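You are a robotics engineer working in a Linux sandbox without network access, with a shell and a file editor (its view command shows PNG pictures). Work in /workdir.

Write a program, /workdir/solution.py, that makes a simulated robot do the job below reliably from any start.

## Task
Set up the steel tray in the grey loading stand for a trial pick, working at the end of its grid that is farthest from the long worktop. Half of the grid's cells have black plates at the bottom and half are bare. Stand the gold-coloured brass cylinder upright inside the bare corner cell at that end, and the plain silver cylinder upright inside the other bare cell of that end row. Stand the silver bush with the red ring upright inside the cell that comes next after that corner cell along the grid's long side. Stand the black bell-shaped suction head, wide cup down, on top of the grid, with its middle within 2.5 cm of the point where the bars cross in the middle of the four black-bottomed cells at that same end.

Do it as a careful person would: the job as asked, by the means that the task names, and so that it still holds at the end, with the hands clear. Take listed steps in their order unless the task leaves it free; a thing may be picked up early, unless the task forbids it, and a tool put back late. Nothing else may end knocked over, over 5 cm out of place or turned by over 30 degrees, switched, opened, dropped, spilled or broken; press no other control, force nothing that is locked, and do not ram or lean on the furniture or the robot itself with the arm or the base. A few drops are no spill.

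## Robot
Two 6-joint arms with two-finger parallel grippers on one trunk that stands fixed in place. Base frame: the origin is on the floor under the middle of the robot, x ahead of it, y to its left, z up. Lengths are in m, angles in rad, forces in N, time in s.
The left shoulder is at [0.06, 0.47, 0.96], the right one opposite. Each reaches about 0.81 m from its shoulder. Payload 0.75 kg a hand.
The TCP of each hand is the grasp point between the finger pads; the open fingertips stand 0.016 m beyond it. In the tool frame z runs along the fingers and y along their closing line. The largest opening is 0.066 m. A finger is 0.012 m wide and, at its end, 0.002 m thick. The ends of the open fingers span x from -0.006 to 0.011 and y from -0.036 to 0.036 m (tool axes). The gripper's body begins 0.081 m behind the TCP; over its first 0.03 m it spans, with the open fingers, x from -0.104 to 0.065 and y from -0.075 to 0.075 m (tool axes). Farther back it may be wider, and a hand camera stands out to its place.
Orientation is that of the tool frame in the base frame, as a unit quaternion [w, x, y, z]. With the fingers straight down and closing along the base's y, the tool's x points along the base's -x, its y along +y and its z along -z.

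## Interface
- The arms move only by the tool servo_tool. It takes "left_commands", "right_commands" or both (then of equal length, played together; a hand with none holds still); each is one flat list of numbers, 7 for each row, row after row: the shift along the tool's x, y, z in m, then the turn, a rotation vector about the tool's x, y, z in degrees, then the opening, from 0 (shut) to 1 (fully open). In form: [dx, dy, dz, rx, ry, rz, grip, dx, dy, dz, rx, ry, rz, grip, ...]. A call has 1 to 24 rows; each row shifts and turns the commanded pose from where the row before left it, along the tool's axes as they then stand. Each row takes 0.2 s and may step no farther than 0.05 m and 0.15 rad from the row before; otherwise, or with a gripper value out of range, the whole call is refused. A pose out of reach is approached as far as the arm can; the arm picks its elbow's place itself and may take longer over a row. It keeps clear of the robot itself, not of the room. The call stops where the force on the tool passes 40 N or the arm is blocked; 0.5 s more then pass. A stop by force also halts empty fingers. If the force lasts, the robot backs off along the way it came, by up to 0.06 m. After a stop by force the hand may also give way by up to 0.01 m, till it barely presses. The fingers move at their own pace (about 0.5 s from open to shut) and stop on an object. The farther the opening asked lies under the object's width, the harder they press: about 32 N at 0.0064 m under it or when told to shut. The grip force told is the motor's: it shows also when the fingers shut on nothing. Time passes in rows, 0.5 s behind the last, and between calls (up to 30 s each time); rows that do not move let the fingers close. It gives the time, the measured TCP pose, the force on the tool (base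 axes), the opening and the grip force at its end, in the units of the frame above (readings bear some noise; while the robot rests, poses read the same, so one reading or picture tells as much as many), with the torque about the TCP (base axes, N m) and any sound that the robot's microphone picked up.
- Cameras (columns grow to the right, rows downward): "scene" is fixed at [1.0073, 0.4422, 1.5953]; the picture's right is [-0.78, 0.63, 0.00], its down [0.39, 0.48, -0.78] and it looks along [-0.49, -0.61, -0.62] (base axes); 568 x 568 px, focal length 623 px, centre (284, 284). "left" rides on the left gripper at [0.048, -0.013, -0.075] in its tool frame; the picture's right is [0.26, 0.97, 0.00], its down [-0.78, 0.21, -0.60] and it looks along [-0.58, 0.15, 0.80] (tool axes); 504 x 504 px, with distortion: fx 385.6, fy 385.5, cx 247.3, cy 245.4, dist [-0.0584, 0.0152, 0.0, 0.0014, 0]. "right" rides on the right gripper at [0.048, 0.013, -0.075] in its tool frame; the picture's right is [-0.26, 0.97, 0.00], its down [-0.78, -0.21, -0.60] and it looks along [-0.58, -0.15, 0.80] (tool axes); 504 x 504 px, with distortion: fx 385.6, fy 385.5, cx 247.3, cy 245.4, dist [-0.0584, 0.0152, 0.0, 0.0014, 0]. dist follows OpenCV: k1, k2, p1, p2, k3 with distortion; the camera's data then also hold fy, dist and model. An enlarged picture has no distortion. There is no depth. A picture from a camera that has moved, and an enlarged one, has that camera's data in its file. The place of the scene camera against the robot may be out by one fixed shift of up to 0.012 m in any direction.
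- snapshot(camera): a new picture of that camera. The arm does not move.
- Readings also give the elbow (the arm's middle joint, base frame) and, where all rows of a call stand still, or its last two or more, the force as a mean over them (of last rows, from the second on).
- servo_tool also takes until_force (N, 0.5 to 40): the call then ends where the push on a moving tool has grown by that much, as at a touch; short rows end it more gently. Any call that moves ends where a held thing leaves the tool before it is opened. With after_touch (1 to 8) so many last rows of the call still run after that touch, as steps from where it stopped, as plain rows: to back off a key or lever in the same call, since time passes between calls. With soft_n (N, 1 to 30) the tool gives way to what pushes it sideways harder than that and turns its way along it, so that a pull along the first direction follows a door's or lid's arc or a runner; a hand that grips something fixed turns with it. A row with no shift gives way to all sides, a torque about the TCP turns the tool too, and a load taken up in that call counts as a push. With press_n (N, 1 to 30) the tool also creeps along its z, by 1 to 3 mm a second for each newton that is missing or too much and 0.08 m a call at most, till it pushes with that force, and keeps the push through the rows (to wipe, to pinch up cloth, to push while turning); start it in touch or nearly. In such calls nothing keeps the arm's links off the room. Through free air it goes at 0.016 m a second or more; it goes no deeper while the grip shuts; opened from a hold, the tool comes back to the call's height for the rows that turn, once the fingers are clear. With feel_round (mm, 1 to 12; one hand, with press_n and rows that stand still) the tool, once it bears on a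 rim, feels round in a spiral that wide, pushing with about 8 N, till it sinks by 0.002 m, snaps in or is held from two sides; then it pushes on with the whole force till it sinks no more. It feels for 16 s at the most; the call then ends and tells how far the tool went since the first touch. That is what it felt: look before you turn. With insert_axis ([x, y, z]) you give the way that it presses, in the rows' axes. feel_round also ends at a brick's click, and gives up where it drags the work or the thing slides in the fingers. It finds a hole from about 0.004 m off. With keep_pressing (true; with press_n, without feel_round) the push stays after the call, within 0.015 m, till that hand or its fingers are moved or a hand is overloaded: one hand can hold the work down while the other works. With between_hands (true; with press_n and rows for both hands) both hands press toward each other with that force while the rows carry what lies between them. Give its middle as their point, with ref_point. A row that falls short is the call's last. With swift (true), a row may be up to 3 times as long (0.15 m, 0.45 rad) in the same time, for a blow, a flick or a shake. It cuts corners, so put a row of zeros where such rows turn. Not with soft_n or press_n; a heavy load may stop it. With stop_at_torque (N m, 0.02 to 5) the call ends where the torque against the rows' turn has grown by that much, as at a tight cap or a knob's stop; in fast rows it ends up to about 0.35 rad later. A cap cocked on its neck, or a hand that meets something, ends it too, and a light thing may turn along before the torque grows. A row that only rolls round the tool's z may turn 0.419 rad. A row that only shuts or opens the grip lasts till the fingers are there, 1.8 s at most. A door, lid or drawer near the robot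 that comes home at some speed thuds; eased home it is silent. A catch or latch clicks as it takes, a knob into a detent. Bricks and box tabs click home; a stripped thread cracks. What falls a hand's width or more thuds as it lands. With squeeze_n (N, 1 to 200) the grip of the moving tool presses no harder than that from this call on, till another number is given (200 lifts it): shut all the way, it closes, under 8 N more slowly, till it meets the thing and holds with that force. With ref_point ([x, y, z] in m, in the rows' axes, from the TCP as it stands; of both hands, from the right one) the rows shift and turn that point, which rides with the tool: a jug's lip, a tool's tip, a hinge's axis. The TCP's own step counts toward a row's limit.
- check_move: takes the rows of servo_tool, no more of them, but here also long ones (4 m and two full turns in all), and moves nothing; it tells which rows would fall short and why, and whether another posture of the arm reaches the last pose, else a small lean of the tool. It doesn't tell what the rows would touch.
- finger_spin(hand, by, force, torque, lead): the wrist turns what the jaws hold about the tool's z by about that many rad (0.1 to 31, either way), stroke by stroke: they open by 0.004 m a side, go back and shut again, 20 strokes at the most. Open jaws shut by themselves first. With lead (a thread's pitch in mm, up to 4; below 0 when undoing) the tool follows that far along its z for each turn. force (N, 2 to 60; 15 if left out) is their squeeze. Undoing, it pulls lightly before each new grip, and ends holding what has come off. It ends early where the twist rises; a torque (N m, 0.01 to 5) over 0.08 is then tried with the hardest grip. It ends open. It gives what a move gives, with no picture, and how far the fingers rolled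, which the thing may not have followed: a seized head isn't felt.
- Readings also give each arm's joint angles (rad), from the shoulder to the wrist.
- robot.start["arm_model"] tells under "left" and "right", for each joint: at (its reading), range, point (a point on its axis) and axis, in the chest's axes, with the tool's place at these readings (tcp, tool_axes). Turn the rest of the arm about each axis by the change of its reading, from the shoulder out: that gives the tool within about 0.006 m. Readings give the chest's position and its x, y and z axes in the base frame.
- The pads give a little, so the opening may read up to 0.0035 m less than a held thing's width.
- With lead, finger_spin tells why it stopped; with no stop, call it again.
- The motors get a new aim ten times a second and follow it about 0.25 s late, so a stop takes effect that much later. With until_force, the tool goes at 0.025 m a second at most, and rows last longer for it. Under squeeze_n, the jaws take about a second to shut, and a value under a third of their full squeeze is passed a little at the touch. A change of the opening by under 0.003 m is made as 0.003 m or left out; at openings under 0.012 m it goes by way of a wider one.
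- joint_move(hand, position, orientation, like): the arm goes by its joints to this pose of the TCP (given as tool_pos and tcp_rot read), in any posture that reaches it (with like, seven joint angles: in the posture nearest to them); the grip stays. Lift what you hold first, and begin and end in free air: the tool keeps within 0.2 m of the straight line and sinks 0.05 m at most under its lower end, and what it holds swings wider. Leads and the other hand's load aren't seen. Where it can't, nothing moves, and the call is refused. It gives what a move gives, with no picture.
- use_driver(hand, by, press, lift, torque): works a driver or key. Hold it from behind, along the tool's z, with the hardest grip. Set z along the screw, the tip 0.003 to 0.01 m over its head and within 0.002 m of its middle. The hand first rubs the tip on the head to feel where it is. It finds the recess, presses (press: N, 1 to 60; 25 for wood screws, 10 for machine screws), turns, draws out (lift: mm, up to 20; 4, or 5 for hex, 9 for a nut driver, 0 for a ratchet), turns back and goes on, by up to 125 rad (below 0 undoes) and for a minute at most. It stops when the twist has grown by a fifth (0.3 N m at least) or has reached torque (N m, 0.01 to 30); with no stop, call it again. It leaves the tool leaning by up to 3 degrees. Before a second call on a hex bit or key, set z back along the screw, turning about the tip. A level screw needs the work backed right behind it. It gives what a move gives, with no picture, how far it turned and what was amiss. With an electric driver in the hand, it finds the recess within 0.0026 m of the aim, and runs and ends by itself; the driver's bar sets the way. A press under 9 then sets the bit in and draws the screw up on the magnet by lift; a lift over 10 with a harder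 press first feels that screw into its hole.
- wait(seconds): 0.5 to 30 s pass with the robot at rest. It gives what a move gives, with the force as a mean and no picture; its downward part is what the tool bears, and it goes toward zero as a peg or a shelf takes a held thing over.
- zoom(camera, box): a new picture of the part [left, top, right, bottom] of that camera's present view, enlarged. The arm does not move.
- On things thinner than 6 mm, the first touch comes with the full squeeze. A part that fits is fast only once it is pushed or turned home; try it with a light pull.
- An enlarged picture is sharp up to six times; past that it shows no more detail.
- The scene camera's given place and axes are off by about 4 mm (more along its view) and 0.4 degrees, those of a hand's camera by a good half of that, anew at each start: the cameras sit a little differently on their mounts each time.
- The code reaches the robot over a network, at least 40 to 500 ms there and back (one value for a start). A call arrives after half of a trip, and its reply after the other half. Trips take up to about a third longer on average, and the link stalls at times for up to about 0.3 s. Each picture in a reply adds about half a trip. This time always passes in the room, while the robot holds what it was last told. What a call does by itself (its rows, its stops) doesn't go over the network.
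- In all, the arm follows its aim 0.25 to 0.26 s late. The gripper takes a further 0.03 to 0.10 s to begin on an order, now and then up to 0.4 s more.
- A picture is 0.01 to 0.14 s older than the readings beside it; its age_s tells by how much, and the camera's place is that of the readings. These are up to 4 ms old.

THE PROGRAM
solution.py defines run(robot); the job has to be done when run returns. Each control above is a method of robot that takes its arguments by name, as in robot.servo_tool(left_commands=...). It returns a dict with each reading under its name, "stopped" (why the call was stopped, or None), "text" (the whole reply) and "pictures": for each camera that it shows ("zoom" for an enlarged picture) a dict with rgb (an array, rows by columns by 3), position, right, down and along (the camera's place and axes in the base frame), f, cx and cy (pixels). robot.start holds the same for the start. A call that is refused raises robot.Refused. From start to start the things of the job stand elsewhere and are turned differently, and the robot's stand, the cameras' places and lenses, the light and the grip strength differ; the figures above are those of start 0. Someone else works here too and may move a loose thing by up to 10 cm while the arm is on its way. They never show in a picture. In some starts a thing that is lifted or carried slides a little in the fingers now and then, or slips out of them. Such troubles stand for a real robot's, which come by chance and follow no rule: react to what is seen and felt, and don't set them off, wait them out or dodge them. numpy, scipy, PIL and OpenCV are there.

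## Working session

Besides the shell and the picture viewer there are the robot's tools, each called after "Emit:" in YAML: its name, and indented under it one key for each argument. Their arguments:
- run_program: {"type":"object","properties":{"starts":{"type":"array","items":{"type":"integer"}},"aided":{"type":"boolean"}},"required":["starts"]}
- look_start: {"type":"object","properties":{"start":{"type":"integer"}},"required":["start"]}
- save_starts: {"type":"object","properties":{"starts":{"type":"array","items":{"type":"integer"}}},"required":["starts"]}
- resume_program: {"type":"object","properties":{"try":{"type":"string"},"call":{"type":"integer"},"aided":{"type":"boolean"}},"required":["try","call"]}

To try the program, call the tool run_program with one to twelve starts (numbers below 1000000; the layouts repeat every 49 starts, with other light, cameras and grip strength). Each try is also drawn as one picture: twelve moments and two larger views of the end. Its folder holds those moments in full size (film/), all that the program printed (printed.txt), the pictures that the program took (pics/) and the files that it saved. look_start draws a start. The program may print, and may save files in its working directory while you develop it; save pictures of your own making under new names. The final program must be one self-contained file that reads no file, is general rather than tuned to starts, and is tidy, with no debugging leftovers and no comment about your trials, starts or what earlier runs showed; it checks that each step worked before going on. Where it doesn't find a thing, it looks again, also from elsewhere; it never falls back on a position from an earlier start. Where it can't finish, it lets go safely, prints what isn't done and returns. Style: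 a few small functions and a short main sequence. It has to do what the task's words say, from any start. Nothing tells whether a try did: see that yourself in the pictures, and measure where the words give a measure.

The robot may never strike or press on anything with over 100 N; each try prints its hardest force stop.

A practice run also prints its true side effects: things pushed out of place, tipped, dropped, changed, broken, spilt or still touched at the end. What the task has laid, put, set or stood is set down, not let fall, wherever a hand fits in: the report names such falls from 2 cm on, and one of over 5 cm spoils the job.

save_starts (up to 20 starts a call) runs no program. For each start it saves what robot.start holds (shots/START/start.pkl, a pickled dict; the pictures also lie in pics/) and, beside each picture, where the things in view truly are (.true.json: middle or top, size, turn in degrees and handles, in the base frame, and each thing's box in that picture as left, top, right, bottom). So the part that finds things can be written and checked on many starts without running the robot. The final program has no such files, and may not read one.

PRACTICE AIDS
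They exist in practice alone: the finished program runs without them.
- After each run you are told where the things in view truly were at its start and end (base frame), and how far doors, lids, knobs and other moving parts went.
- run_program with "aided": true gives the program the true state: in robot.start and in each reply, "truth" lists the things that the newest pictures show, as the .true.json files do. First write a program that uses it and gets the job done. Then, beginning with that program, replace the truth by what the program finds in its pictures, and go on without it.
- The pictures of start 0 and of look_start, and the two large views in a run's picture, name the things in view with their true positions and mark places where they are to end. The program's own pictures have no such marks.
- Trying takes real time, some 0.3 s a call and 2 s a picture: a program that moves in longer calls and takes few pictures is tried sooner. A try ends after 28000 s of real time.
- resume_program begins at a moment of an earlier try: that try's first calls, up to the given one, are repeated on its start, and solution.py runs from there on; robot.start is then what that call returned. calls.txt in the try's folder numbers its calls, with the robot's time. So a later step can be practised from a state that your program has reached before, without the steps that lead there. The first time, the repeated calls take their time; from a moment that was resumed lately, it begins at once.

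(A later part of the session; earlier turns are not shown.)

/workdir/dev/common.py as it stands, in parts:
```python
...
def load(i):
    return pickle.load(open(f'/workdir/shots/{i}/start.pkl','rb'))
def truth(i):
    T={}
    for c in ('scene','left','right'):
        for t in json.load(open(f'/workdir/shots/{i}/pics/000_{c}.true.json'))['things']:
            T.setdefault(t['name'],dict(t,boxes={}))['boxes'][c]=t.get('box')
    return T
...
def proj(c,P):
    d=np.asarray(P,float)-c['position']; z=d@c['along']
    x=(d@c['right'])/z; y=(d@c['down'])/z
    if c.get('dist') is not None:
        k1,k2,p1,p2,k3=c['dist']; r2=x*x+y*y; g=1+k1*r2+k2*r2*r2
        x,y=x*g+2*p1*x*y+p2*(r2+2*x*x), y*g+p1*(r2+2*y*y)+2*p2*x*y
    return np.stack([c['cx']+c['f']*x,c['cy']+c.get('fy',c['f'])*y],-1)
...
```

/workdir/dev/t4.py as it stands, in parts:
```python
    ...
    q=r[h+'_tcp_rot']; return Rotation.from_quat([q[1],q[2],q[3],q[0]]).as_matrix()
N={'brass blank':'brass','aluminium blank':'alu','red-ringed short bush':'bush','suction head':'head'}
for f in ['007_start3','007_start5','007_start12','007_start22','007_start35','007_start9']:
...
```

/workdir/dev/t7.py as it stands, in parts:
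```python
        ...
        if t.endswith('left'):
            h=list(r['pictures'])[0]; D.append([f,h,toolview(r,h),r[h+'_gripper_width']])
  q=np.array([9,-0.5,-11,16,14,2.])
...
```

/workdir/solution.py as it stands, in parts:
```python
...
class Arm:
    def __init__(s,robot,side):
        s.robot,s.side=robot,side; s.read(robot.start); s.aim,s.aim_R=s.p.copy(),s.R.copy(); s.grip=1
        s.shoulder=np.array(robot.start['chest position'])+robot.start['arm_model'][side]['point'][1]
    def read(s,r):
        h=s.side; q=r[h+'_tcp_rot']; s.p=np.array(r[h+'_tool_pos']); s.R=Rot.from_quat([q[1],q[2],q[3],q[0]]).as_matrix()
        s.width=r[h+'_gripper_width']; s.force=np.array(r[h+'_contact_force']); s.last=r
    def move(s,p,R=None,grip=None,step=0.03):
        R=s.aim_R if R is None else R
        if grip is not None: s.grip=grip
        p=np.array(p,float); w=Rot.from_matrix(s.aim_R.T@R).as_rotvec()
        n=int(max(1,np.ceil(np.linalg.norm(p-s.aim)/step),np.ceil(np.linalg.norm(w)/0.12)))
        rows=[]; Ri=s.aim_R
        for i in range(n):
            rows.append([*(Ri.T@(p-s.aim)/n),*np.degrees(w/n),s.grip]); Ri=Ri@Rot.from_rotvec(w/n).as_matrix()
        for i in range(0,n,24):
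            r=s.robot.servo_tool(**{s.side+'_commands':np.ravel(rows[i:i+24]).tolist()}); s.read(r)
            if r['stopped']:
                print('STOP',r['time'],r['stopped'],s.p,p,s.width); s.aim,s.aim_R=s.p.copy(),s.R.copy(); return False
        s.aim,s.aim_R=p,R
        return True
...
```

```bash
cd /workdir; cat > dev/prog.py <<'E'
"""Sets up the steel tray for a trial pick: three parts into cells of its grid, the suction head on top of it.

Things are found by fitting the edges of their known shapes to the pictures. The scene camera tells roughly where they
are; the hand's camera then measures them, and the grid, against the fingers.
"""
import itertools
from collections import namedtuple

import cv2
import numpy as np
from scipy.spatial.transform import Rotation

UP = np.array([0.0, 0.0, 1.0])

# The loading stand: heights of its rim, of the deck round the grid, of the grid's top and of the cells' floor.
RIM_Z, DECK_Z, GRID_Z, FLOOR_Z = 0.860, 0.828, 0.840, 0.795

# The grid's frame lies in the middle of its top, with x along its long side and y toward the black half. The robot
# works from the stand's free end, so x points to the long worktop and the end to be set up is the one at -x.
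PITCH, CELL = np.array([0.0665, 0.0655]), 0.058

# The gripper, in the tool's frame.
FULL_OPENING = 0.066
PAD = np.array([0.0045, 0.0, 0.005])
FINGER = np.array([[0.016, 0.013, -0.015], [0.009, 0.001, 0.016], [0.0002, 0.0, 0.016], [-0.0122, 0.0, -0.045]])
WRIST_TO_TCP, WRIST_REACH = 0.2, 0.578

# profile and rings are (radius, height) pairs: the part's wall, and the circles that show on it. grip is where the
# pads take it. colour is how gold its wall, how red its neck and how dark its top is. goal is in cells of the grid.
Part = namedtuple("Part", "name side profile rings grip colour goal goal_z")
CYLINDER = ((0.0175, 0.0), (0.0175, 0.0595))
BUSH = ((0.0173, 0.0), (0.0173, 0.034), (0.0127, 0.038), (0.0127, 0.0565))
BUSH_RINGS = ((0.0173, 0.0), (0.0173, 0.034), (0.0127, 0.043), (0.0127, 0.048), (0.0127, 0.0565), (0.005, 0.057))
BELL = ((0.028, 0.0), (0.028, 0.003), (0.0262, 0.009), (0.0222, 0.015), (0.018, 0.022), (0.015, 0.030),
        (0.0135, 0.038), (0.0135, 0.0475), (0.0283, 0.0476), (0.0283, 0.058))
BELL_RINGS = ((0.028, 0.002), (0.0283, 0.0477), (0.0283, 0.058), (0.0062, 0.0635))
PARTS = (
    Part("brass cylinder", "right", CYLINDER, CYLINDER, 0.050, (1, 0, 0), (-2.5, -1.5), FLOOR_Z),
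    Part("silver cylinder", "right", CYLINDER, CYLINDER, 0.050, (0, 0, 0), (-2.5, -0.5), FLOOR_Z),
    Part("red-ringed bush", "right", BUSH, BUSH_RINGS, 0.0515, (0, 1, 0), (-1.5, -1.5), FLOOR_Z),
    Part("suction head", "left", BELL, BELL_RINGS, 0.049, (0, 0, 1), (-2.0, 1.0), GRID_Z),
)


class Trouble(Exception):
    """A step did not work out."""


# ---------------------------------------------------------------- geometry

def turn(rotation_vector):
    return Rotation.from_rotvec(rotation_vector).as_matrix()


def unit(v):
    return v / (np.linalg.norm(v, axis=-1, keepdims=True) + 1e-12)


def level(v):
    return v * [1, 1, 0]


def lattice(*ranges):
    return np.array(np.meshgrid(*ranges, indexing="ij")).reshape(len(ranges), -1).T


class Pose(namedtuple("Pose", "p R")):
    """A place and its axes; `a @ b` chains two of them, and calling one carries points out of its frame."""

    def __call__(self, points):
        return points @ self.R.T + self.p

    def __matmul__(self, other):
        return Pose(self(other.p), self.R @ other.R)

    def inverse(self):
        return Pose(-self.p @ self.R, self.R.T)


def upright(p):
    return Pose(np.array(p, float), np.eye(3))


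def camera_pose(picture):
    axes = np.array([picture[k] for k in ("right", "down", "along")]).T
    return Pose(np.array(picture["position"], float), Rotation.from_matrix(axes).as_matrix())


# ---------------------------------------------------------------- pictures

class View:
    """A picture with its edges, taken by a camera at a known pose."""

    def __init__(self, picture, camera):
        self.picture, self.camera = picture, camera
        self.rgb = cv2.GaussianBlur(picture["rgb"].astype(np.float32), (0, 0), 0.8)
        self.size = np.array(self.rgb.shape[1::-1])
        tone = 16 * np.sqrt(self.rgb + 8)
        gx, gy = (cv2.Sobel(tone, cv2.CV_32F, *order) / 8 for order in ((1, 0), (0, 1)))
        xx, yy, xy = (gx * gx).mean(2), (gy * gy).mean(2), (gx * gy).mean(2)
        self.strength = np.sqrt(np.hypot(xx - yy, 2 * xy))
        self.angle = 0.5 * np.arctan2(2 * xy, xx - yy)
        v, u = np.indices(self.angle.shape, np.float32)
        beside = [cv2.remap(self.strength, u + k * np.cos(self.angle), v + k * np.sin(self.angle), cv2.INTER_LINEAR)
                  for k in (-1, 1)]
        crest = (self.strength >= np.maximum(*beside)) * np.clip((self.strength - 0.8) / 3, 0, 1)
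        self.crests = {0: np.stack([crest * np.cos(self.angle - k * np.pi / 12) ** 16 for k in range(12)])}

    def project(self, points):
        c = self.picture
        local = self.camera.inverse()(points)
        depth = np.maximum(local[..., 2], 0.01)
        x, y = local[..., 0] / depth, local[..., 1] / depth
        if c.get("dist") is not None:
            k1, k2, p1, p2 = c["dist"][:4]
            r2 = x * x + y * y
            gain = 1 + r2 * (k1 + k2 * r2)
            x, y = x * gain + 2 * p1 * x * y + p2 * (r2 + 2 * x * x), y * gain + 2 * p2 * x * y + p1 * (r2 + 2 * y * y)
        return np.stack([c["f"] * x + c["cx"] - 0.5, c.get("fy", c["f"]) * y + c["cy"] - 0.5], -1)

    def inside(self, uv):
        return ((uv > 1) & (uv < self.size - 2)).all(-1)

    def pixel(self, uv):
        ij = np.clip(np.rint(uv), 0, self.size - 1).astype(np.intp)
        return ij[..., 1], ij[..., 0]

    def trace(self, points, tangents):
        """Where edge points fall in the picture, and the edges' normals there."""
        uv = self.project(points)
        return uv, unit(self.project(points + 1e-4 * tangents) - uv)[..., ::-1] * [-1, 1]

    def support(self, uv, normal, slack):
        """How clearly (0 to 1) the picture has an edge with that normal within `slack` pixels of each point."""
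        if slack not in self.crests:
            spread = self.crests[0]
            for r in {int(np.ceil(share * slack)) for share in (0.4, 0.7, 1.0)}:
                disc = cv2.getStructuringElement(cv2.MORPH_ELLIPSE, (2 * r + 1, 2 * r + 1))
                grown = np.stack([cv2.dilate(layer, disc) for layer in self.crests[0]])
                spread = np.maximum(spread, grown * (1 - 0.5 * (r / (slack + 1)) ** 2))
            self.crests[slack] = spread
        layer = np.rint(np.arctan2(normal[..., 1], normal[..., 0]) * 12 / np.pi).astype(np.intp) % 12
        return self.crests[slack][(layer, *self.pixel(uv))] * self.inside(uv)

    def nearest_edges(self, uv, normal, reach):
        """For each point, how far along its normal the likeliest edge lies, and how much that edge counts."""
        steps = np.arange(-reach, reach + 0.1, 0.5)
        probe = (uv[:, None] + steps[:, None] * normal[:, None]).astype(np.float32)
        power = cv2.remap(self.strength, probe[..., 0], probe[..., 1], cv2.INTER_CUBIC).clip(0)
        peak = (power > 1) & (power >= np.roll(power, 1, 1)) & (power > np.roll(power, -1, 1))
        peak[:, [0, -1]] = False
        aligned = np.cos(self.angle[self.pixel(probe)] - np.arctan2(normal[:, 1:], normal[:, :1])) ** 16
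        merit = peak * self.inside(probe) * aligned * power / (power + 3) * np.exp(-0.5 * (steps / reach) ** 2)
        return steps[merit.argmax(1)], merit.max(1)


# ---------------------------------------------------------------- shapes, as edge points with their tangents

def part_edges(part, eye, spacing=0.002):
    """The edges of a part that can be seen from `eye`, all in the part's frame."""
    bearing, edges = np.arctan2(eye[1], eye[0]), []
    for r, z in part.rings:
        a = bearing + np.linspace(0, 2 * np.pi, int(2 * np.pi * r / spacing), endpoint=False)
        edges.append(np.c_[r * np.cos(a), r * np.sin(a), z + 0 * a, -np.sin(a), np.cos(a), 0 * a])
    for (r0, z0), (r1, z1) in zip(part.profile, part.profile[1:]):
        slope = (r1 - r0) / (z1 - z0)
        grazing = (r0 + slope * (eye[2] - z0)) / np.hypot(*eye[:2])
        z = np.arange(z0 + spacing / 2, z1, spacing)
        for a in bearing + np.arccos(grazing) * np.array([-1, 1]) if abs(grazing) < 1 else ():
            spoke = np.array([np.cos(a), np.sin(a)])
            edges.append(np.c_[np.outer(r0 + slope * (z - z0), spoke), z, np.tile([*slope * spoke, 1], (len(z), 1))])
    points, tangents = np.hsplit(np.vstack(edges), 2)
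    rays = points[:, None] + unit(eye - points)[:, None] * np.arange(0.002, 0.08, 0.002)[:, None]
    radii, heights = np.transpose(part.profile)
    hidden = np.hypot(rays[..., 0], rays[..., 1]) < np.interp(rays[..., 2], heights, radii, 0, 0) - 0.0004
    return points[~hidden.any(1)], tangents[~hidden.any(1)]


def finger_corners(width):
    return [(FINGER + [0, width / 2, 0]) * [1, side, 1] for side in (-1, 1)]


def finger_edges(width):
    edges = [np.c_[np.linspace(a, b, 20)[1:-1], np.tile(unit(b - a), (18, 1))]
             for corners in finger_corners(width) for a, b in zip(corners, corners[1:])]
    return np.hsplit(np.vstack(edges), 2)


def grid_edges(view, grid, covers=()):
    """The cells' edges, evenly spread over the picture, without those behind the polygons in `covers`."""
    edges, along = [], np.arange(-CELL / 2, CELL / 2, 0.001)
    for i, j, side, axis in itertools.product(range(6), range(4), (-1, 1), (0, 1)):
        edge = np.tile([*PITCH * [i - 2.5, j - 1.5], 0, 1 - axis, axis, 0], (len(along), 1))
        edge[:, axis] += along
        edge[:, 1 - axis] += side * CELL / 2
        edges.append(edge)
    points, tangents = np.hsplit(np.vstack(edges), 2)
    covered = np.zeros(view.size[::-1], np.uint8)
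    for polygon in covers:
        cv2.fillConvexPoly(covered, cv2.convexHull(view.project(polygon).clip(-4000, 4000).astype(np.int32)), 1)
    uv = view.project(grid(points))
    length = np.linalg.norm(view.project(grid(points + 0.001 * tangents)) - uv, axis=1)
    run = np.cumsum(length * view.inside(uv) * (covered[view.pixel(uv)] == 0))
    kept = np.diff(run // 7, prepend=0) > 0
    return points[kept], tangents[kept]


# ---------------------------------------------------------------- fitting shapes to a picture

def nudged(pose, change, pivot):
    R = turn(change[3:])
    return Pose(pivot + R @ (pose.p - pivot) + change[:3], R @ pose.R)


def polish(view, edges, guess, doubt, pivot, change):
    """Robust least squares: improves a change (shift, turn) of the guess, and tells how well the edges then match."""
    points, tangents = edges
    for reach in (8, 5, 3, 2, 2):
        pose = nudged(guess, change, pivot)
        uv, normal = view.trace(pose(points), tangents @ pose.R.T)
        offset, merit = view.nearest_edges(uv, normal, reach)
        slopes = np.array([((view.project(nudged(guess, change + d, pivot)(points)) - uv) * normal).sum(1)
                           for d in 1e-4 * np.eye(6)]) / 1e-4
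        step = np.zeros(6)
        for _ in range(5):
            weighted = slopes * merit / (4 + 4 * ((offset - step @ slopes) / (0.3 * reach + 0.2)) ** 2)
            step = np.linalg.solve(weighted @ slopes.T + np.diag(doubt ** -2), weighted @ offset - change / doubt ** 2)
        change = change + step
    pose = nudged(guess, change, pivot)
    return change, view.support(*view.trace(pose(points), tangents @ pose.R.T), 1).mean()


def fit(view, edges, guess, doubt, pivot, tries=6000):
    """The pose near `guess` at which the edges match the picture best, and that match (0 to 1).

    doubt tells how far the guess may be off: along the three axes, and about them through `pivot`.
    """
    points, tangents = edges
    if len(points) < 20:
        return guess, 0.0
    rng, doubt = np.random.default_rng(tries), np.array(doubt) + 1e-7
    few = rng.permutation(len(points))[:100]
    arms = guess(points[few]) - pivot
    normal = view.trace(arms + pivot, tangents[few] @ guess.R.T)[1]

    def merit(changes, slack):
        moved = arms @ turn(changes[:, 3:]).transpose(0, 2, 1) + pivot + changes[:, None, :3]
        return view.support(view.project(moved), normal, slack).mean(1) - 0.003 * ((changes / doubt) ** 2).sum(1)

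    changes = rng.normal(size=(tries, 6)) * doubt
    for slack, keep in ((10, 200), (6, 100), (4, 50), (3, 6)):
        merits = np.concatenate([merit(batch, slack) for batch in np.array_split(changes, len(changes) // 2000 + 1)])
        best = changes[np.argsort(-merits)[:keep]]
        changes = np.repeat(best, tries // 2 // keep, 0)
        changes = np.vstack([best, changes + rng.normal(size=changes.shape) * doubt * 0.025 * slack])
    change, match = max((polish(view, edges, guess, doubt, pivot, c) for c in best), key=lambda result: result[1])
    return nudged(guess, change, pivot), match


def colour_match(view, part, pose, shifts=np.zeros((1, 3))):
    """How well (0 to 1) the colours agree with the part's, if it stood at that pose plus each of the shifts."""
    eye = pose.inverse()(view.camera.p)
    a = np.arctan2(eye[1], eye[0]) + np.linspace(-0.9, 0.9, 5)

    def colours(radius, *heights):
        points = np.vstack([np.c_[radius * np.cos(a), radius * np.sin(a), z + 0 * a] for z in heights])
        return np.moveaxis(view.rgb[view.pixel(view.project(pose(points) + shifts[:, None]))], -1, 0)

    r, g, b = colours(0.0175, 0.040, 0.047, 0.054)
    gold = ((np.minimum(r, g) - b) / (g + b + 20)).mean(1)
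    r, g, b = colours(0.0127, 0.0455)
    red = ((r - g - 1.5 * np.maximum(g - b, 0)) / (r + g + 20)).mean(1)
    top = np.median(colours(0.011, 0.058).max(0), axis=1)
    seen = np.clip([(gold - 0.08) / 0.12, (red - 0.04) / 0.1, (130 - top) / 50], 0, 1)
    return (1 - np.abs(seen.T - part.colour)).prod(1)


def fit_part(view, part, guess, shift, tilt):
    pose, doubt = guess, np.array([*np.broadcast_to(shift, 3), tilt, tilt, 0])
    for share, tries in ((1.0, 6000), (0.5, 600)):
        points, tangents = part_edges(part, pose.inverse()(view.camera.p))
        shown = view.inside(view.project(pose(points)))
        pose, match = fit(view, (points[shown], tangents[shown]), pose, share * doubt, pose(UP * part.grip), tries)
    return pose, match


# ---------------------------------------------------------------- the scene camera

class Scene:
    """The fixed camera. It finds the grid first, which also tells how far its own height is off."""

    def __init__(self, robot):
        self.robot, self.shift = robot, np.zeros(3)
        self.whole = self.view(robot.start["pictures"]["scene"])
        self.grid = self.find_grid()

    def view(self, picture):
        return View(picture, upright(self.shift) @ camera_pose(picture))

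    def refresh(self):
        self.whole = self.view(self.robot.snapshot(camera="scene")["pictures"]["scene"])

    def zoom(self, point, radius):
        size = self.whole.size[0]
        half = radius * self.whole.picture["f"] / np.linalg.norm(point - self.whole.camera.p)
        half = int(np.clip(half, size / 12, size / 2))
        u, v = np.clip(self.whole.project(point), half, size - half).astype(int).tolist()
        reply = self.robot.zoom(camera="scene", box=[u - half, v - half, u + half, v + half])
        return self.view(reply["pictures"]["zoom"])

    def spot_grid(self):
        """Roughly where the tray lies: a long black patch in one half of a bright plate."""
        view = self.whole
        darkest = cv2.blur(cv2.erode(np.log(view.rgb.max(2) + 10), np.ones((7, 7))), (5, 5))
        tray = lattice(np.arange(-0.24, 0.25, 0.03), np.arange(-0.14, 0.17, 0.025), [-0.03])
        black = (np.abs(tray[:, 0]) < 0.19) & (np.abs(tray[:, 1] - 0.06) < 0.06)
        places = lattice(np.arange(0.4, 1.0, 0.012), np.arange(-0.4, 0.4, 0.012), [GRID_Z])
        found = []
        for R in turn(np.outer(np.radians(np.arange(-20, 21, 5)), UP)):
            uv = view.project(places[:, None] + tray @ R.T)
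            tone, shown = darkest[view.pixel(uv)], view.inside(uv)
            mean = [(tone * shown)[:, part].sum(1) / (shown[:, part].sum(1) + 1e-6) for part in (black, ~black)]
            contrast = (mean[1] - mean[0]) * (shown.mean(1) > 0.6)
            found.append((contrast.max(), Pose(places[contrast.argmax()], R)))
        return max(found, key=lambda item: item[0])[1]

    def find_grid(self):
        for radius in (0.2, 0.16, 0.25):
            grid = self.spot_grid()
            view = self.zoom(grid(np.array([-0.06, 0, 0])), radius)
            grid, match = fit(view, grid_edges(view, grid), grid, [0.015, 0.015, 0.004, 0, 0, 0.05], grid.p, 20000)
            LOG('scene grid', grid.p, match)
            self.shift += UP * (GRID_Z - grid.p[2]) * (match > 0.35)
            self.refresh()
            if match > 0.35:
                return Pose(level(grid.p) + UP * GRID_Z, grid.R)
        raise Trouble("the grid was not found")

    def spot(self, part, view, places):
        """The few of these places at which the picture looks most as if the part stood there."""
        merit = np.zeros(len(places))
        tiles = np.unique(places // [0.12, 0.12, 0.001], axis=0, return_inverse=True)[1].ravel()
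        for tile in range(tiles.max() + 1):
            middle = upright(places[tiles == tile].mean(0))
            shifts = places[tiles == tile] - middle.p
            points, tangents = part_edges(part, view.camera.p - middle.p, 0.004)
            normal = view.trace(middle(points), tangents)[1]
            shape = view.support(view.project(middle(points) + shifts[:, None]), normal, 1).mean(1)
            merit[tiles == tile] = shape * (0.3 + 0.7 * colour_match(view, part, middle, shifts))
        for _ in range(3):
            best = places[merit.argmax()]
            yield best, merit.max()
            merit[np.linalg.norm(places - best, axis=1) < 0.025] = 0

    def inspect(self, part, foot):
        """Looks closely at a place; gives the part's pose there and how sure that is (0 to 1)."""
        view = self.zoom(foot + UP * 0.03, 0.07)
        pose, match = fit_part(view, part, upright(foot), (0.005, 0.005, 0), 0.01)
        LOG('inspect', part.name, pose.p, match, colour_match(view, part, pose)[0])
        return pose, match * colour_match(view, part, pose)[0]

    def standing_places(self):
        local = lattice(np.arange(-0.45, 0.25, 0.002), np.arange(-0.34, 0.34, 0.002), [RIM_Z - GRID_Z])
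        on_rim = (local[:, 0] < -0.32) | (np.abs(local[:, 1]) > 0.2)
        return self.grid(local[on_rim])

    def find(self, part):
        self.refresh()
        for foot, _ in self.spot(part, self.whole, self.standing_places()):
            pose, sure = self.inspect(part, foot)
            if sure > 0.3:
                return pose
        raise Trouble("it was not found")

    def goal(self, part):
        return self.grid(np.array([*PITCH * part.goal, part.goal_z - GRID_Z]))


# ---------------------------------------------------------------- an arm

class Hand:
    """One arm with its camera. Its poses are the motors' readings, put right by what the camera saw of the grid."""

    def __init__(self, robot, side):
        self.robot, self.side, self.opening = robot, side, FULL_OPENING
        self.shoulder = np.add(robot.start["chest position"], robot.start["arm_model"][side]["point"][1])
        self.offset, self.twist, self.mount_error = np.zeros(3), np.eye(3), upright([0, 0, 0])
        self.surveyed = False
        self.read(robot.start)
        self.command = self.reading
        self.mount = self.reading.inverse() @ camera_pose(robot.start["pictures"][side])

    def read(self, reply):
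        w, x, y, z = reply[self.side + "_tcp_rot"]
        self.reading = Pose(np.array(reply[self.side + "_tool_pos"]), Rotation.from_quat([x, y, z, w]).as_matrix())
        self.width = reply[self.side + "_gripper_width"]

    @property
    def pose(self):
        return Pose(self.reading.p + self.offset, self.reading.R @ self.twist)

    @property
    def aim(self):
        return self.command.p + self.offset

    def outward(self, point):
        return unit(level(point - self.shoulder))

    def leaning(self, point, tilt):
        """The tool's axes with the fingers down, leaning away from the shoulder toward `point`."""
        out = self.outward(point)
        return turn(UP * np.arctan2(out[1], out[0])) @ turn([0, np.pi - tilt, 0])

    def least_tilt(self, *points):
        """The smallest lean with which the arm reaches these points without stretching out."""
        for tilt in np.radians(np.arange(22, 43)):
            wrists = [p - self.offset - WRIST_TO_TCP * self.leaning(p, tilt) @ self.twist.T[:, 2] for p in points]
            if np.linalg.norm(wrists - self.shoulder, axis=1).max() < WRIST_REACH:
                break
        return tilt

    def move(self, p, R=None, opening=None, step=0.03):
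        """Moves the aim along a straight line. The soft arm comes to rest up to a centimetre or two off it."""
        start = self.command
        end = Pose(p - self.offset, start.R if R is None else R @ self.twist.T)
        self.opening = self.opening if opening is None else min(opening, FULL_OPENING)
        shift, spin = end.p - start.p, Rotation.from_matrix(start.R.T @ end.R).as_rotvec()
        n = int(max(np.linalg.norm(shift) / step, np.linalg.norm(spin) / 0.12)) + 1
        rows = [[*shift @ start.R @ turn(spin * i / n) / n, *np.degrees(spin / n), self.opening / FULL_OPENING]
                for i in range(n)]
        for first in range(0, n, 24):
            reply = self.robot.servo_tool(**{self.side + "_commands": np.ravel(rows[first:first + 24]).tolist()})
            self.read(reply)
            if reply["stopped"]:
                self.command = self.reading
                raise Trouble(reply["stopped"])
        self.command = end

    def shift(self, by, **how):
        self.move(self.aim + by, **how)

    def grip(self, opening):
        self.move(self.aim, opening=opening)

    def rise(self, z):
        """Goes straight up till the tool is at least that high."""
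        if self.pose.p[2] < z:
            self.move(level(self.aim) + UP * (z + 0.012) + 0.002 * self.outward(self.aim), step=0.012)
        for _ in range(3):
            if self.pose.p[2] < z - 0.004:
                self.shift(UP * (z - self.pose.p[2]), step=0.012)

    def park(self):
        spot = self.shoulder * [1, 0.9, 1] + [0.21, 0, 0.11]
        self.rise(RIM_Z + 0.11)
        self.move(spot, self.leaning(spot, 0.2), FULL_OPENING, step=0.04)

    def look(self):
        picture = self.robot.snapshot(camera=self.side)["pictures"][self.side]
        self.reading = camera_pose(picture) @ self.mount.inverse()
        return View(picture, self.pose @ self.mount_error @ self.mount)

    def find_fingers(self, view):
        """Learns from the open fingers in the picture how the camera really sits on the hand."""
        seen, match = fit(view, finger_edges(self.width), self.pose, [0.003] * 3 + [0.003] * 3, self.pose.p)
        LOG('fingers', (self.pose.inverse() @ seen).p, match)
        if match > 0.35:
            self.mount_error = seen.inverse() @ self.pose @ self.mount_error
            view.camera = self.pose @ self.mount_error @ self.mount
        return match > 0.35

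    def find_grid(self, view, grid, shift, twist, covers=(), tries=6000):
        """Learns from the grid in the picture where the hand really is."""
        behind = np.array([[0.03, 0.04, -0.06], [-0.015, 0.03, -0.06]])
        fingers = [self.pose(np.vstack([corners, (behind + [0, self.width / 2, 0]) * [1, side, 1]]))
                   for side, corners in zip((-1, 1), finger_corners(self.width))]
        edges = grid_edges(view, grid, [*fingers, *covers])
        seen, match = fit(view, edges, grid, [shift] * 3 + [twist] * 3, self.pose.p, tries)
        true = grid @ seen.inverse() @ self.pose
        LOG('grid', true.p - self.pose.p, np.degrees(Rotation.from_matrix(self.pose.R.T @ true.R).as_rotvec()), match)
        if match > 0.35:
            self.offset, self.twist = true.p - self.reading.p, self.reading.R.T @ true.R
        return match > 0.35


# ---------------------------------------------------------------- the steps of the job

def survey(hand, scene, goal):
    """Looks at the grid with the empty hand, to learn how far its readings are off."""
    for back, height in ((0.09, 0.15), (0.13, 0.18), (0.06, 0.13)):
        spot = level(goal) - back * hand.outward(goal) + UP * (GRID_Z + height)
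        tilt = hand.least_tilt(spot + UP * 0.03)
        hand.move(spot + UP * 0.025, hand.leaning(spot, tilt), FULL_OPENING)
        hand.move(spot)
        view = hand.look()
        if hand.find_fingers(view) and hand.find_grid(view, scene.grid, 0.01, 0.05, tries=50000):
            hand.surveyed = True
            return
    raise Trouble("the hand's camera did not find the grid")


def sight(hand, part, guess, shift):
    """The part's pose as the hand's camera sees it."""
    view = hand.look()
    pose, match = fit_part(view, part, guess, shift, 0.04)
    LOG('sight', part.name, pose.p - guess.p, np.degrees(pose.R[:2, 2]), match, colour_match(view, part, pose)[0])
    if match < 0.33:
        raise Trouble("it is not where it was expected")
    return pose


def pick(hand, part, pose, goal):
    """Takes the part near its top, and gives its pose in the tool's frame."""
    tilt = hand.least_tilt(pose.p + UP * 0.085, level(goal) + UP * (GRID_Z + 0.075))
    R, back = hand.leaning(pose.p, tilt), UP - hand.outward(pose.p)
    grasp = UP * part.grip - R @ PAD
    width = 2 * part.profile[-1][0]
    hand.move(pose.p + grasp + 0.07 * back + UP * 0.02, R, width + 0.02)
    hand.move(pose.p + grasp + 0.045 * back, step=0.02)
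    pose = sight(hand, part, pose, 0.007)
    hand.shift(pose.p + grasp + 0.022 * back - hand.pose.p, step=0.015)
    pose = sight(hand, part, pose, 0.003)
    for _ in range(3):
        miss = pose(UP * part.grip) - hand.pose(PAD)
        if np.linalg.norm(miss) > 0.0015:
            hand.shift(miss, step=0.01)
    LOG('miss', pose(UP * part.grip) - hand.pose(PAD), np.degrees(tilt))
    hand.grip(0)
    if abs(hand.width - width) > 0.006:
        raise Trouble("the fingers did not close on it")
    pose = sight(hand, part, pose, 0.003)
    LOG('held', hand.pose.inverse()(pose(UP * part.grip)) - PAD, hand.width)
    return hand.pose.inverse() @ pose, tilt


def carry(hand, part, held, tilt, goal, others):
    start = (hand.pose @ held).p
    path = np.linspace(start, goal, 40)
    crowded = any(np.linalg.norm(level(path - other), axis=1).min() < 0.06 for other in others)
    hand.rise(hand.pose.p[2] + RIM_Z - start[2] + (0.075 if crowded else 0.015))
    R = hand.leaning(goal, tilt)
    if crowded:
        R = hand.leaning(goal, tilt)
        over = level(goal - R @ held.p) + UP * hand.aim[2]
        hand.move(0.25 * hand.aim + 0.75 * over, R, step=0.02)
    hand.move(level(goal - R @ held.p) + UP * min(hand.aim[2], RIM_Z + 0.08), R, step=0.02)
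    hand.move(level(goal) + UP * (GRID_Z + 0.014) - R @ held.p, step=0.012)


def set_down(hand, scene, part, held, goal):
    """Lines the part up over its goal, lowers it till it stands, and lets go."""
    view = hand.look()
    pose, match = fit_part(view, part, hand.pose @ held, 0.005, 0.08)
    LOG('inhand', (hand.pose.inverse() @ pose).p - held.p, match)
    if match < 0.3:
        raise Trouble("it is not seen in the fingers")
    held = hand.pose.inverse() @ pose
    hand.find_grid(view, scene.grid, 0.003, 0.02, [pose(part_edges(part, pose.inverse()(view.camera.p))[0])])
    drop = (hand.pose @ held).p[2] - goal[2]
    for height in np.arange(0.005, drop - 0.003, 0.012)[::-1]:
        miss = goal + UP * height - (hand.pose @ held)(UP * 0.03) + UP * 0.03
        hand.shift(miss, step=0.008)
        LOG('down', (hand.pose @ held).p - goal, height, hand.pose.p[2] - hand.aim[2])
    lag = hand.pose.p[2] - hand.aim[2]
    for _ in range(8):
        hand.shift(-UP * 0.004)
        LOG('touch', (hand.pose @ held).p - goal, hand.pose.p[2] - hand.aim[2])
        if hand.pose.p[2] - hand.aim[2] > lag + 0.0045:
            break
    hand.move(level(hand.aim) + UP * (hand.pose.p[2] - 0.002))
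    hand.grip(2 * part.profile[-1][0] + 0.008)
    hand.rise(hand.pose.p[2] + 0.035)
    hand.shift(UP * 0.005 - 0.05 * hand.outward(goal), opening=FULL_OPENING)
    pose = sight(hand, part, upright(goal), 0.004)
    hand.rise(RIM_Z + 0.12)


def run(robot):
    hands = {side: Hand(robot, side) for side in ("left", "right")}
    hands["left"].park()
    scene = Scene(robot)
    for k, part in enumerate(PARTS):
        hand, goal = hands[part.side], scene.goal(part)
        for attempt in range(3):
            try:
                others = [scene.find(other).p for other in PARTS[k + 1:] if other.side == part.side]
                pose = scene.find(part)
                if not hand.surveyed:
                    survey(hand, scene, goal)
                held, tilt = pick(hand, part, pose, goal)
                carry(hand, part, held, tilt, goal, others)
                set_down(hand, scene, part, held, goal)
                break
            except Trouble as trouble:
                print(part.name, trouble)
                LOG('TROUBLE', part.name, str(trouble))
                hand.grip(FULL_OPENING)
                hand.park()
        if k >= 2:
            hand.park()
    for part in PARTS:
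        scene.inspect(part, scene.goal(part))
E
cat > dev/wrap.py <<'E'


# ---- development wrapper (not part of the final program)
import pickle as _pk, time as _time, traceback as _tb
_LOG=[]; _TXT=[]; _T={}; _NOW=[0.0]
def _fmt(a):
    if isinstance(a,np.ndarray): return str((a*1000).round(1) if np.abs(a).max()<0.09 else a.round(3))
    if isinstance(a,(float,np.floating)): return '%.4g'%a
    return str(a)
def LOG(*a):
    _TXT.append('%6.1f #%d '%(_NOW[0],len(_LOG))+' '.join(_fmt(x) for x in a))
class _Proxy:
    def __init__(s,r):
        s._r=r; s.Refused=r.Refused; s.start=s._note('start',{},r.start)
    def _note(s,n,k,rep):
        _NOW[0]=rep.get('time',_NOW[0])
        for t in rep.get('truth',[]) or []:
            o=_T.get(t['name'])
            if o and 'centre' in t and t['name'] in ('steel cell grid','brass blank','aluminium blank','red-ringed short bush','suction head') and np.abs(np.subtract(o['centre'],t['centre'])).max()>0.0015: LOG('   truth',t['name'][:9],t['centre'],t.get('tilt'))
            _T[t['name']]=t
        if rep.get('stopped'): LOG('STOP',rep['stopped'])
        _LOG.append((n,k,{a:({c:{x:y for x,y in p.items() if x!='rgb'} for c,p in b.items()} if a=='pictures' else b) for a,b in rep.items() if a!='text'},dict(_T)))
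        return {a:b for a,b in rep.items() if a!='truth'}
    def __getattr__(s,n):
        f=getattr(s._r,n)
        return lambda **k: s._note(n,k,f(**k))
_run=run
def run(robot):
    try: _run(_Proxy(robot))
    except Exception: _TXT.append(_tb.format_exc()); raise
    finally:
        _pk.dump(_LOG,open('log.pkl','wb')); open('log.txt','w').write('\n'.join(_TXT)+'\n')
E
cat > dev/build.sh <<'E'
cat /workdir/dev/prog.py /workdir/dev/wrap.py > /workdir/solution.py
E
cd dev; cat > s1.py <<'E'
from common import *
import prog, time, sys
from prog import *
prog.LOG=lambda *a:None
N={'brass cylinder':'brass blank','silver cylinder':'aluminium blank','red-ringed bush':'red-ringed short bush','suction head':'suction head'}
for i in range(49):
    s=load(i); T=truth(i); sc=Scene.__new__(Scene); sc.shift=np.zeros(3); sc.whole=sc.view(s['pictures']['scene'])
    t0=time.time(); g=sc.spot_grid(); t1=time.time()
    gt=np.array(T['steel cell grid']['centre'])+[0.0005,0.002,0]
    g2,m=fit(sc.whole,grid_edges(sc.whole,g),g,[0.015,0.015,0.004,0,0,0.05],g.p,20000); t2=time.time()
    sc.grid=Pose(level(g2.p)+UP*GRID_Z,g2.R)
    out='%2d g %s %3d -> %s %.1f m%.2f |'%(i,((g.p-gt)[:2]*1000).round().astype(int),np.degrees(np.arcsin(g.R[1,0])),((g2.p-gt-[0,0,0.023])*1000).round().astype(int),np.degrees(np.arcsin(g2.R[1,0])),m)
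    for p in PARTS:
        c=list(sc.spot(p,sc.whole,sc.standing_places())); tr=np.array(T[N[p.name]]['centre'])
        e=[np.linalg.norm((x[0]-tr-(g2.p-gt))[:2])*1000 for x in c]
        out+=' %s%2d %.2f/%.2f'%('' if e[0]<12 else 'BAD',e[0],c[0][1],c[1][1])
    print(out)
print(t1-t0,t2-t1,time.time()-t2)
E
python3 s1.py
```

```text
 0 g [-10  -2]   0 -> [-7  0 -8] -0.4 m0.65 | BAD12 0.70/0.17  8 0.39/0.27 BAD14 0.40/0.12  6 0.75/0.31
 1 g [-10 -14]   0 -> [ -8 -12  -1] 0.0 m0.75 |  4 0.71/0.40  3 0.54/0.34  1 0.47/0.12  2 0.67/0.31
 2 g [-22  -4]   0 -> [-8 -2 -1] -0.4 m0.65 |  3 0.71/0.22  3 0.61/0.31  2 0.44/0.12  4 0.77/0.29
 3 g [-12  -4]   0 -> [-1 -2 -2] -0.1 m0.70 |  1 0.63/0.20  1 0.45/0.37  0 0.46/0.12  4 0.76/0.26
 4 g [-10   8]   0 -> [-8  0  3] -0.5 m0.68 | BAD14 0.68/0.23 BAD84 0.37/0.33  8 0.51/0.11  4 0.75/0.30
 5 g [ 14 -18]   0 -> [ 6 -8  6] 0.1 m0.81 | BAD12 0.81/0.33 BAD14 0.65/0.38 BAD14 0.55/0.11  2 0.73/0.29
 6 g [-10  -7]   0 -> [-2 -3 -1] -0.2 m0.71 |  2 0.78/0.26  0 0.57/0.37  1 0.50/0.10  4 0.76/0.27
 7 g [-12   7]   0 -> [-1  9 -7] 0.1 m0.70 |  4 0.71/0.21  5 0.71/0.38  6 0.47/0.11  2 0.71/0.24
 8 g [-24  -4]   0 -> [-8  0  2] 0.1 m0.66 | 10 0.74/0.32  6 0.40/0.30  6 0.44/0.12  5 0.79/0.34
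 9 g [-48   7]   0 -> [-8  1  6] -0.2 m0.67 | BAD19 0.57/0.27 BAD13 0.44/0.39 BAD17 0.55/0.13 11 0.38/0.23
10 g [-10  -5]   0 -> [-3 -7 -3] -0.0 m0.71 |  1 0.71/0.20  4 0.61/0.27  3 0.47/0.10  5 0.64/0.31
11 g [-10   8]   0 -> [-8  6  2] 0.2 m0.60 |  6 0.71/0.22  3 0.40/0.38  4 0.49/0.11  9 0.76/0.32
12 g [ 2 -4]   0 -> [ 4  6 -5] 0.0 m0.68 |  5 0.75/0.28  4 0.69/0.33  3 0.57/0.10  3 0.73/0.30
13 g [-10 -17]   0 -> [-7 -9  1] -0.1 m0.64 | 10 0.77/0.37  0 0.47/0.30  3 0.51/0.11  8 0.69/0.27
14 g [-10 -17]   0 -> [ 5 -5  2] 0.0 m0.67 |  8 0.73/0.24  7 0.51/0.30  4 0.45/0.11  5 0.69/0.33
15 g [  2 -26]   0 -> [ -5 -16   1] -0.1 m0.76 |  9 0.76/0.33  8 0.62/0.37  5 0.43/0.11  3 0.69/0.30
16 g [-10  -5]   0 -> [ 0 -3 -3] -0.3 m0.70 |  2 0.66/0.21  5 0.35/0.31  4 0.46/0.09  5 0.74/0.29
17 g [-12 -17]   0 -> [ -3  -4 -10] -0.2 m0.59 |  3 0.73/0.18  3 0.61/0.42  1 0.48/0.11 BAD12 0.74/0.31
18 g [-10   5]   0 -> [-6  4 -2] -0.1 m0.53 |  2 0.72/0.21  1 0.49/0.38  2 0.43/0.13  4 0.70/0.26
19 g [-46  -4]   0 -> [-14  -5  -2] 0.3 m0.68 |  3 0.60/0.26  6 0.49/0.35  6 0.52/0.09  2 0.75/0.30
20 g [-10  55]   0 -> [ 4 78  4] 0.0 m0.62 | BAD62 0.25/0.17 BAD68 0.56/0.30 BAD110 0.08/0.07 BAD52 0.62/0.19
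21 g [-10  -5]   0 -> [-5 -4  0] 0.1 m0.67 |  3 0.73/0.30  2 0.50/0.33  3 0.49/0.10  4 0.77/0.31
22 g [-10 -16]   0 -> [-12  14   2] -0.1 m0.74 |  4 0.81/0.34  0 0.59/0.35  1 0.43/0.12 BAD13 0.62/0.22
23 g [ 2 -5]   0 -> [-1  1 -3] 0.3 m0.69 |  3 0.77/0.27  1 0.62/0.32  4 0.50/0.10  1 0.74/0.25
24 g [ 2 -2]   0 -> [-7  2 -1] -0.1 m0.75 |  1 0.80/0.30  0 0.62/0.35  1 0.52/0.11  2 0.76/0.30
25 g [-10 -16]   0 -> [ -3 -11   0] 0.2 m0.70 |  4 0.76/0.23  5 0.60/0.30  5 0.42/0.12  3 0.69/0.30
26 g [-22 -17]   0 -> [-10  -5   4] -0.3 m0.72 | BAD14 0.79/0.34 11 0.53/0.38 BAD16 0.50/0.11  6 0.71/0.29
27 g [-10 -16]   0 -> [-7 -8 -1] 0.2 m0.70 |  4 0.75/0.33 BAD58 0.40/0.37  4 0.51/0.12  2 0.76/0.29
28 g [-10  -4]   0 -> [-3  4 -2] 0.3 m0.62 |  2 0.79/0.25  2 0.57/0.38  1 0.51/0.13  2 0.68/0.32
29 g [14 -5]   0 -> [  3 -12   2] 0.2 m0.75 |  7 0.71/0.25  7 0.63/0.26  2 0.52/0.10  2 0.68/0.28
30 g [-10   8]   0 -> [-5  4 -4] 0.3 m0.72 |  3 0.71/0.20  5 0.62/0.37  5 0.47/0.10  2 0.76/0.28
31 g [14 -2]   5 -> [ 9 -3 -1] 0.3 m0.67 |  4 0.65/0.34  4 0.47/0.40  2 0.54/0.11  4 0.71/0.30
32 g [ 2 -5]   0 -> [ 5 -7 -4] -0.3 m0.64 |  7 0.71/0.29  8 0.58/0.37  7 0.39/0.13  5 0.67/0.29
33 g [-10  -6]   0 -> [ 0 -3 -1] -0.0 m0.48 |  3 0.68/0.17  1 0.56/0.35  1 0.36/0.09  0 0.74/0.35
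34 g [-10 -16]   0 -> [-1 -4  5] -0.0 m0.73 | BAD22 0.78/0.32 BAD15 0.61/0.35 BAD16 0.48/0.11  7 0.65/0.32
35 g [2 6]   0 -> [5 4 2] -0.2 m0.54 |  6 0.68/0.20  0 0.66/0.31  3 0.50/0.09  6 0.76/0.27
36 g [-12 -17]   0 -> [-1 -9 -2] -0.3 m0.68 |  3 0.75/0.36  1 0.64/0.32  3 0.46/0.12  4 0.66/0.29
37 g [-10 -14]   0 -> [ -1 -10   3] 0.3 m0.72 | 10 0.69/0.28  9 0.62/0.30 10 0.48/0.11  2 0.70/0.34
38 g [-10  -4]   0 -> [-2 -4 -5] -0.1 m0.60 |  6 0.75/0.28  7 0.63/0.40  7 0.54/0.10  4 0.67/0.31
39 g [-10  -5]   0 -> [-1 -6  0] 0.2 m0.64 |  4 0.65/0.32  2 0.56/0.47  1 0.51/0.11  4 0.80/0.30
40 g [-10 -26]   0 -> [  2 -16   1] -0.3 m0.76 |  6 0.71/0.31  6 0.65/0.32  4 0.52/0.11  2 0.65/0.32
41 g [-22   7]   0 -> [-6  5 -2] 0.2 m0.75 |  3 0.70/0.25  3 0.64/0.30  2 0.42/0.12  2 0.73/0.33
42 g [-22 -14]   0 -> [-18 -10   5] -0.0 m0.70 | BAD17 0.74/0.24 10 0.67/0.37 BAD12 0.46/0.10  6 0.76/0.30
43 g [-10 -16]   0 -> [ -2 -13   0] 0.1 m0.65 |  6 0.69/0.27  3 0.55/0.31  4 0.53/0.10  2 0.71/0.32
44 g [-10  44]   0 -> [-4 11 -1] 0.3 m0.74 |  3 0.82/0.22  5 0.75/0.35  5 0.58/0.10  3 0.72/0.23
45 g [ 2 -4]   0 -> [-6  3 -1] 0.4 m0.69 |  5 0.82/0.25  5 0.61/0.39  3 0.52/0.11  4 0.72/0.34
46 g [ 2 -4]   0 -> [ 0 -2 -3] -0.1 m0.66 |  2 0.61/0.32  3 0.52/0.40  4 0.57/0.10  2 0.68/0.32
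47 g [-22  -4]   0 -> [-9 -8 -1] -0.2 m0.72 |  1 0.80/0.34  3 0.57/0.36  0 0.54/0.13  2 0.78/0.34
48 g [-34   8]   0 -> [-6 -1 -4] 0.4 m0.68 |  7 0.71/0.32  6 0.41/0.34  6 0.52/0.10  1 0.71/0.31
0.7517547607421875 1.1187350749969482 3.2507190704345703
```

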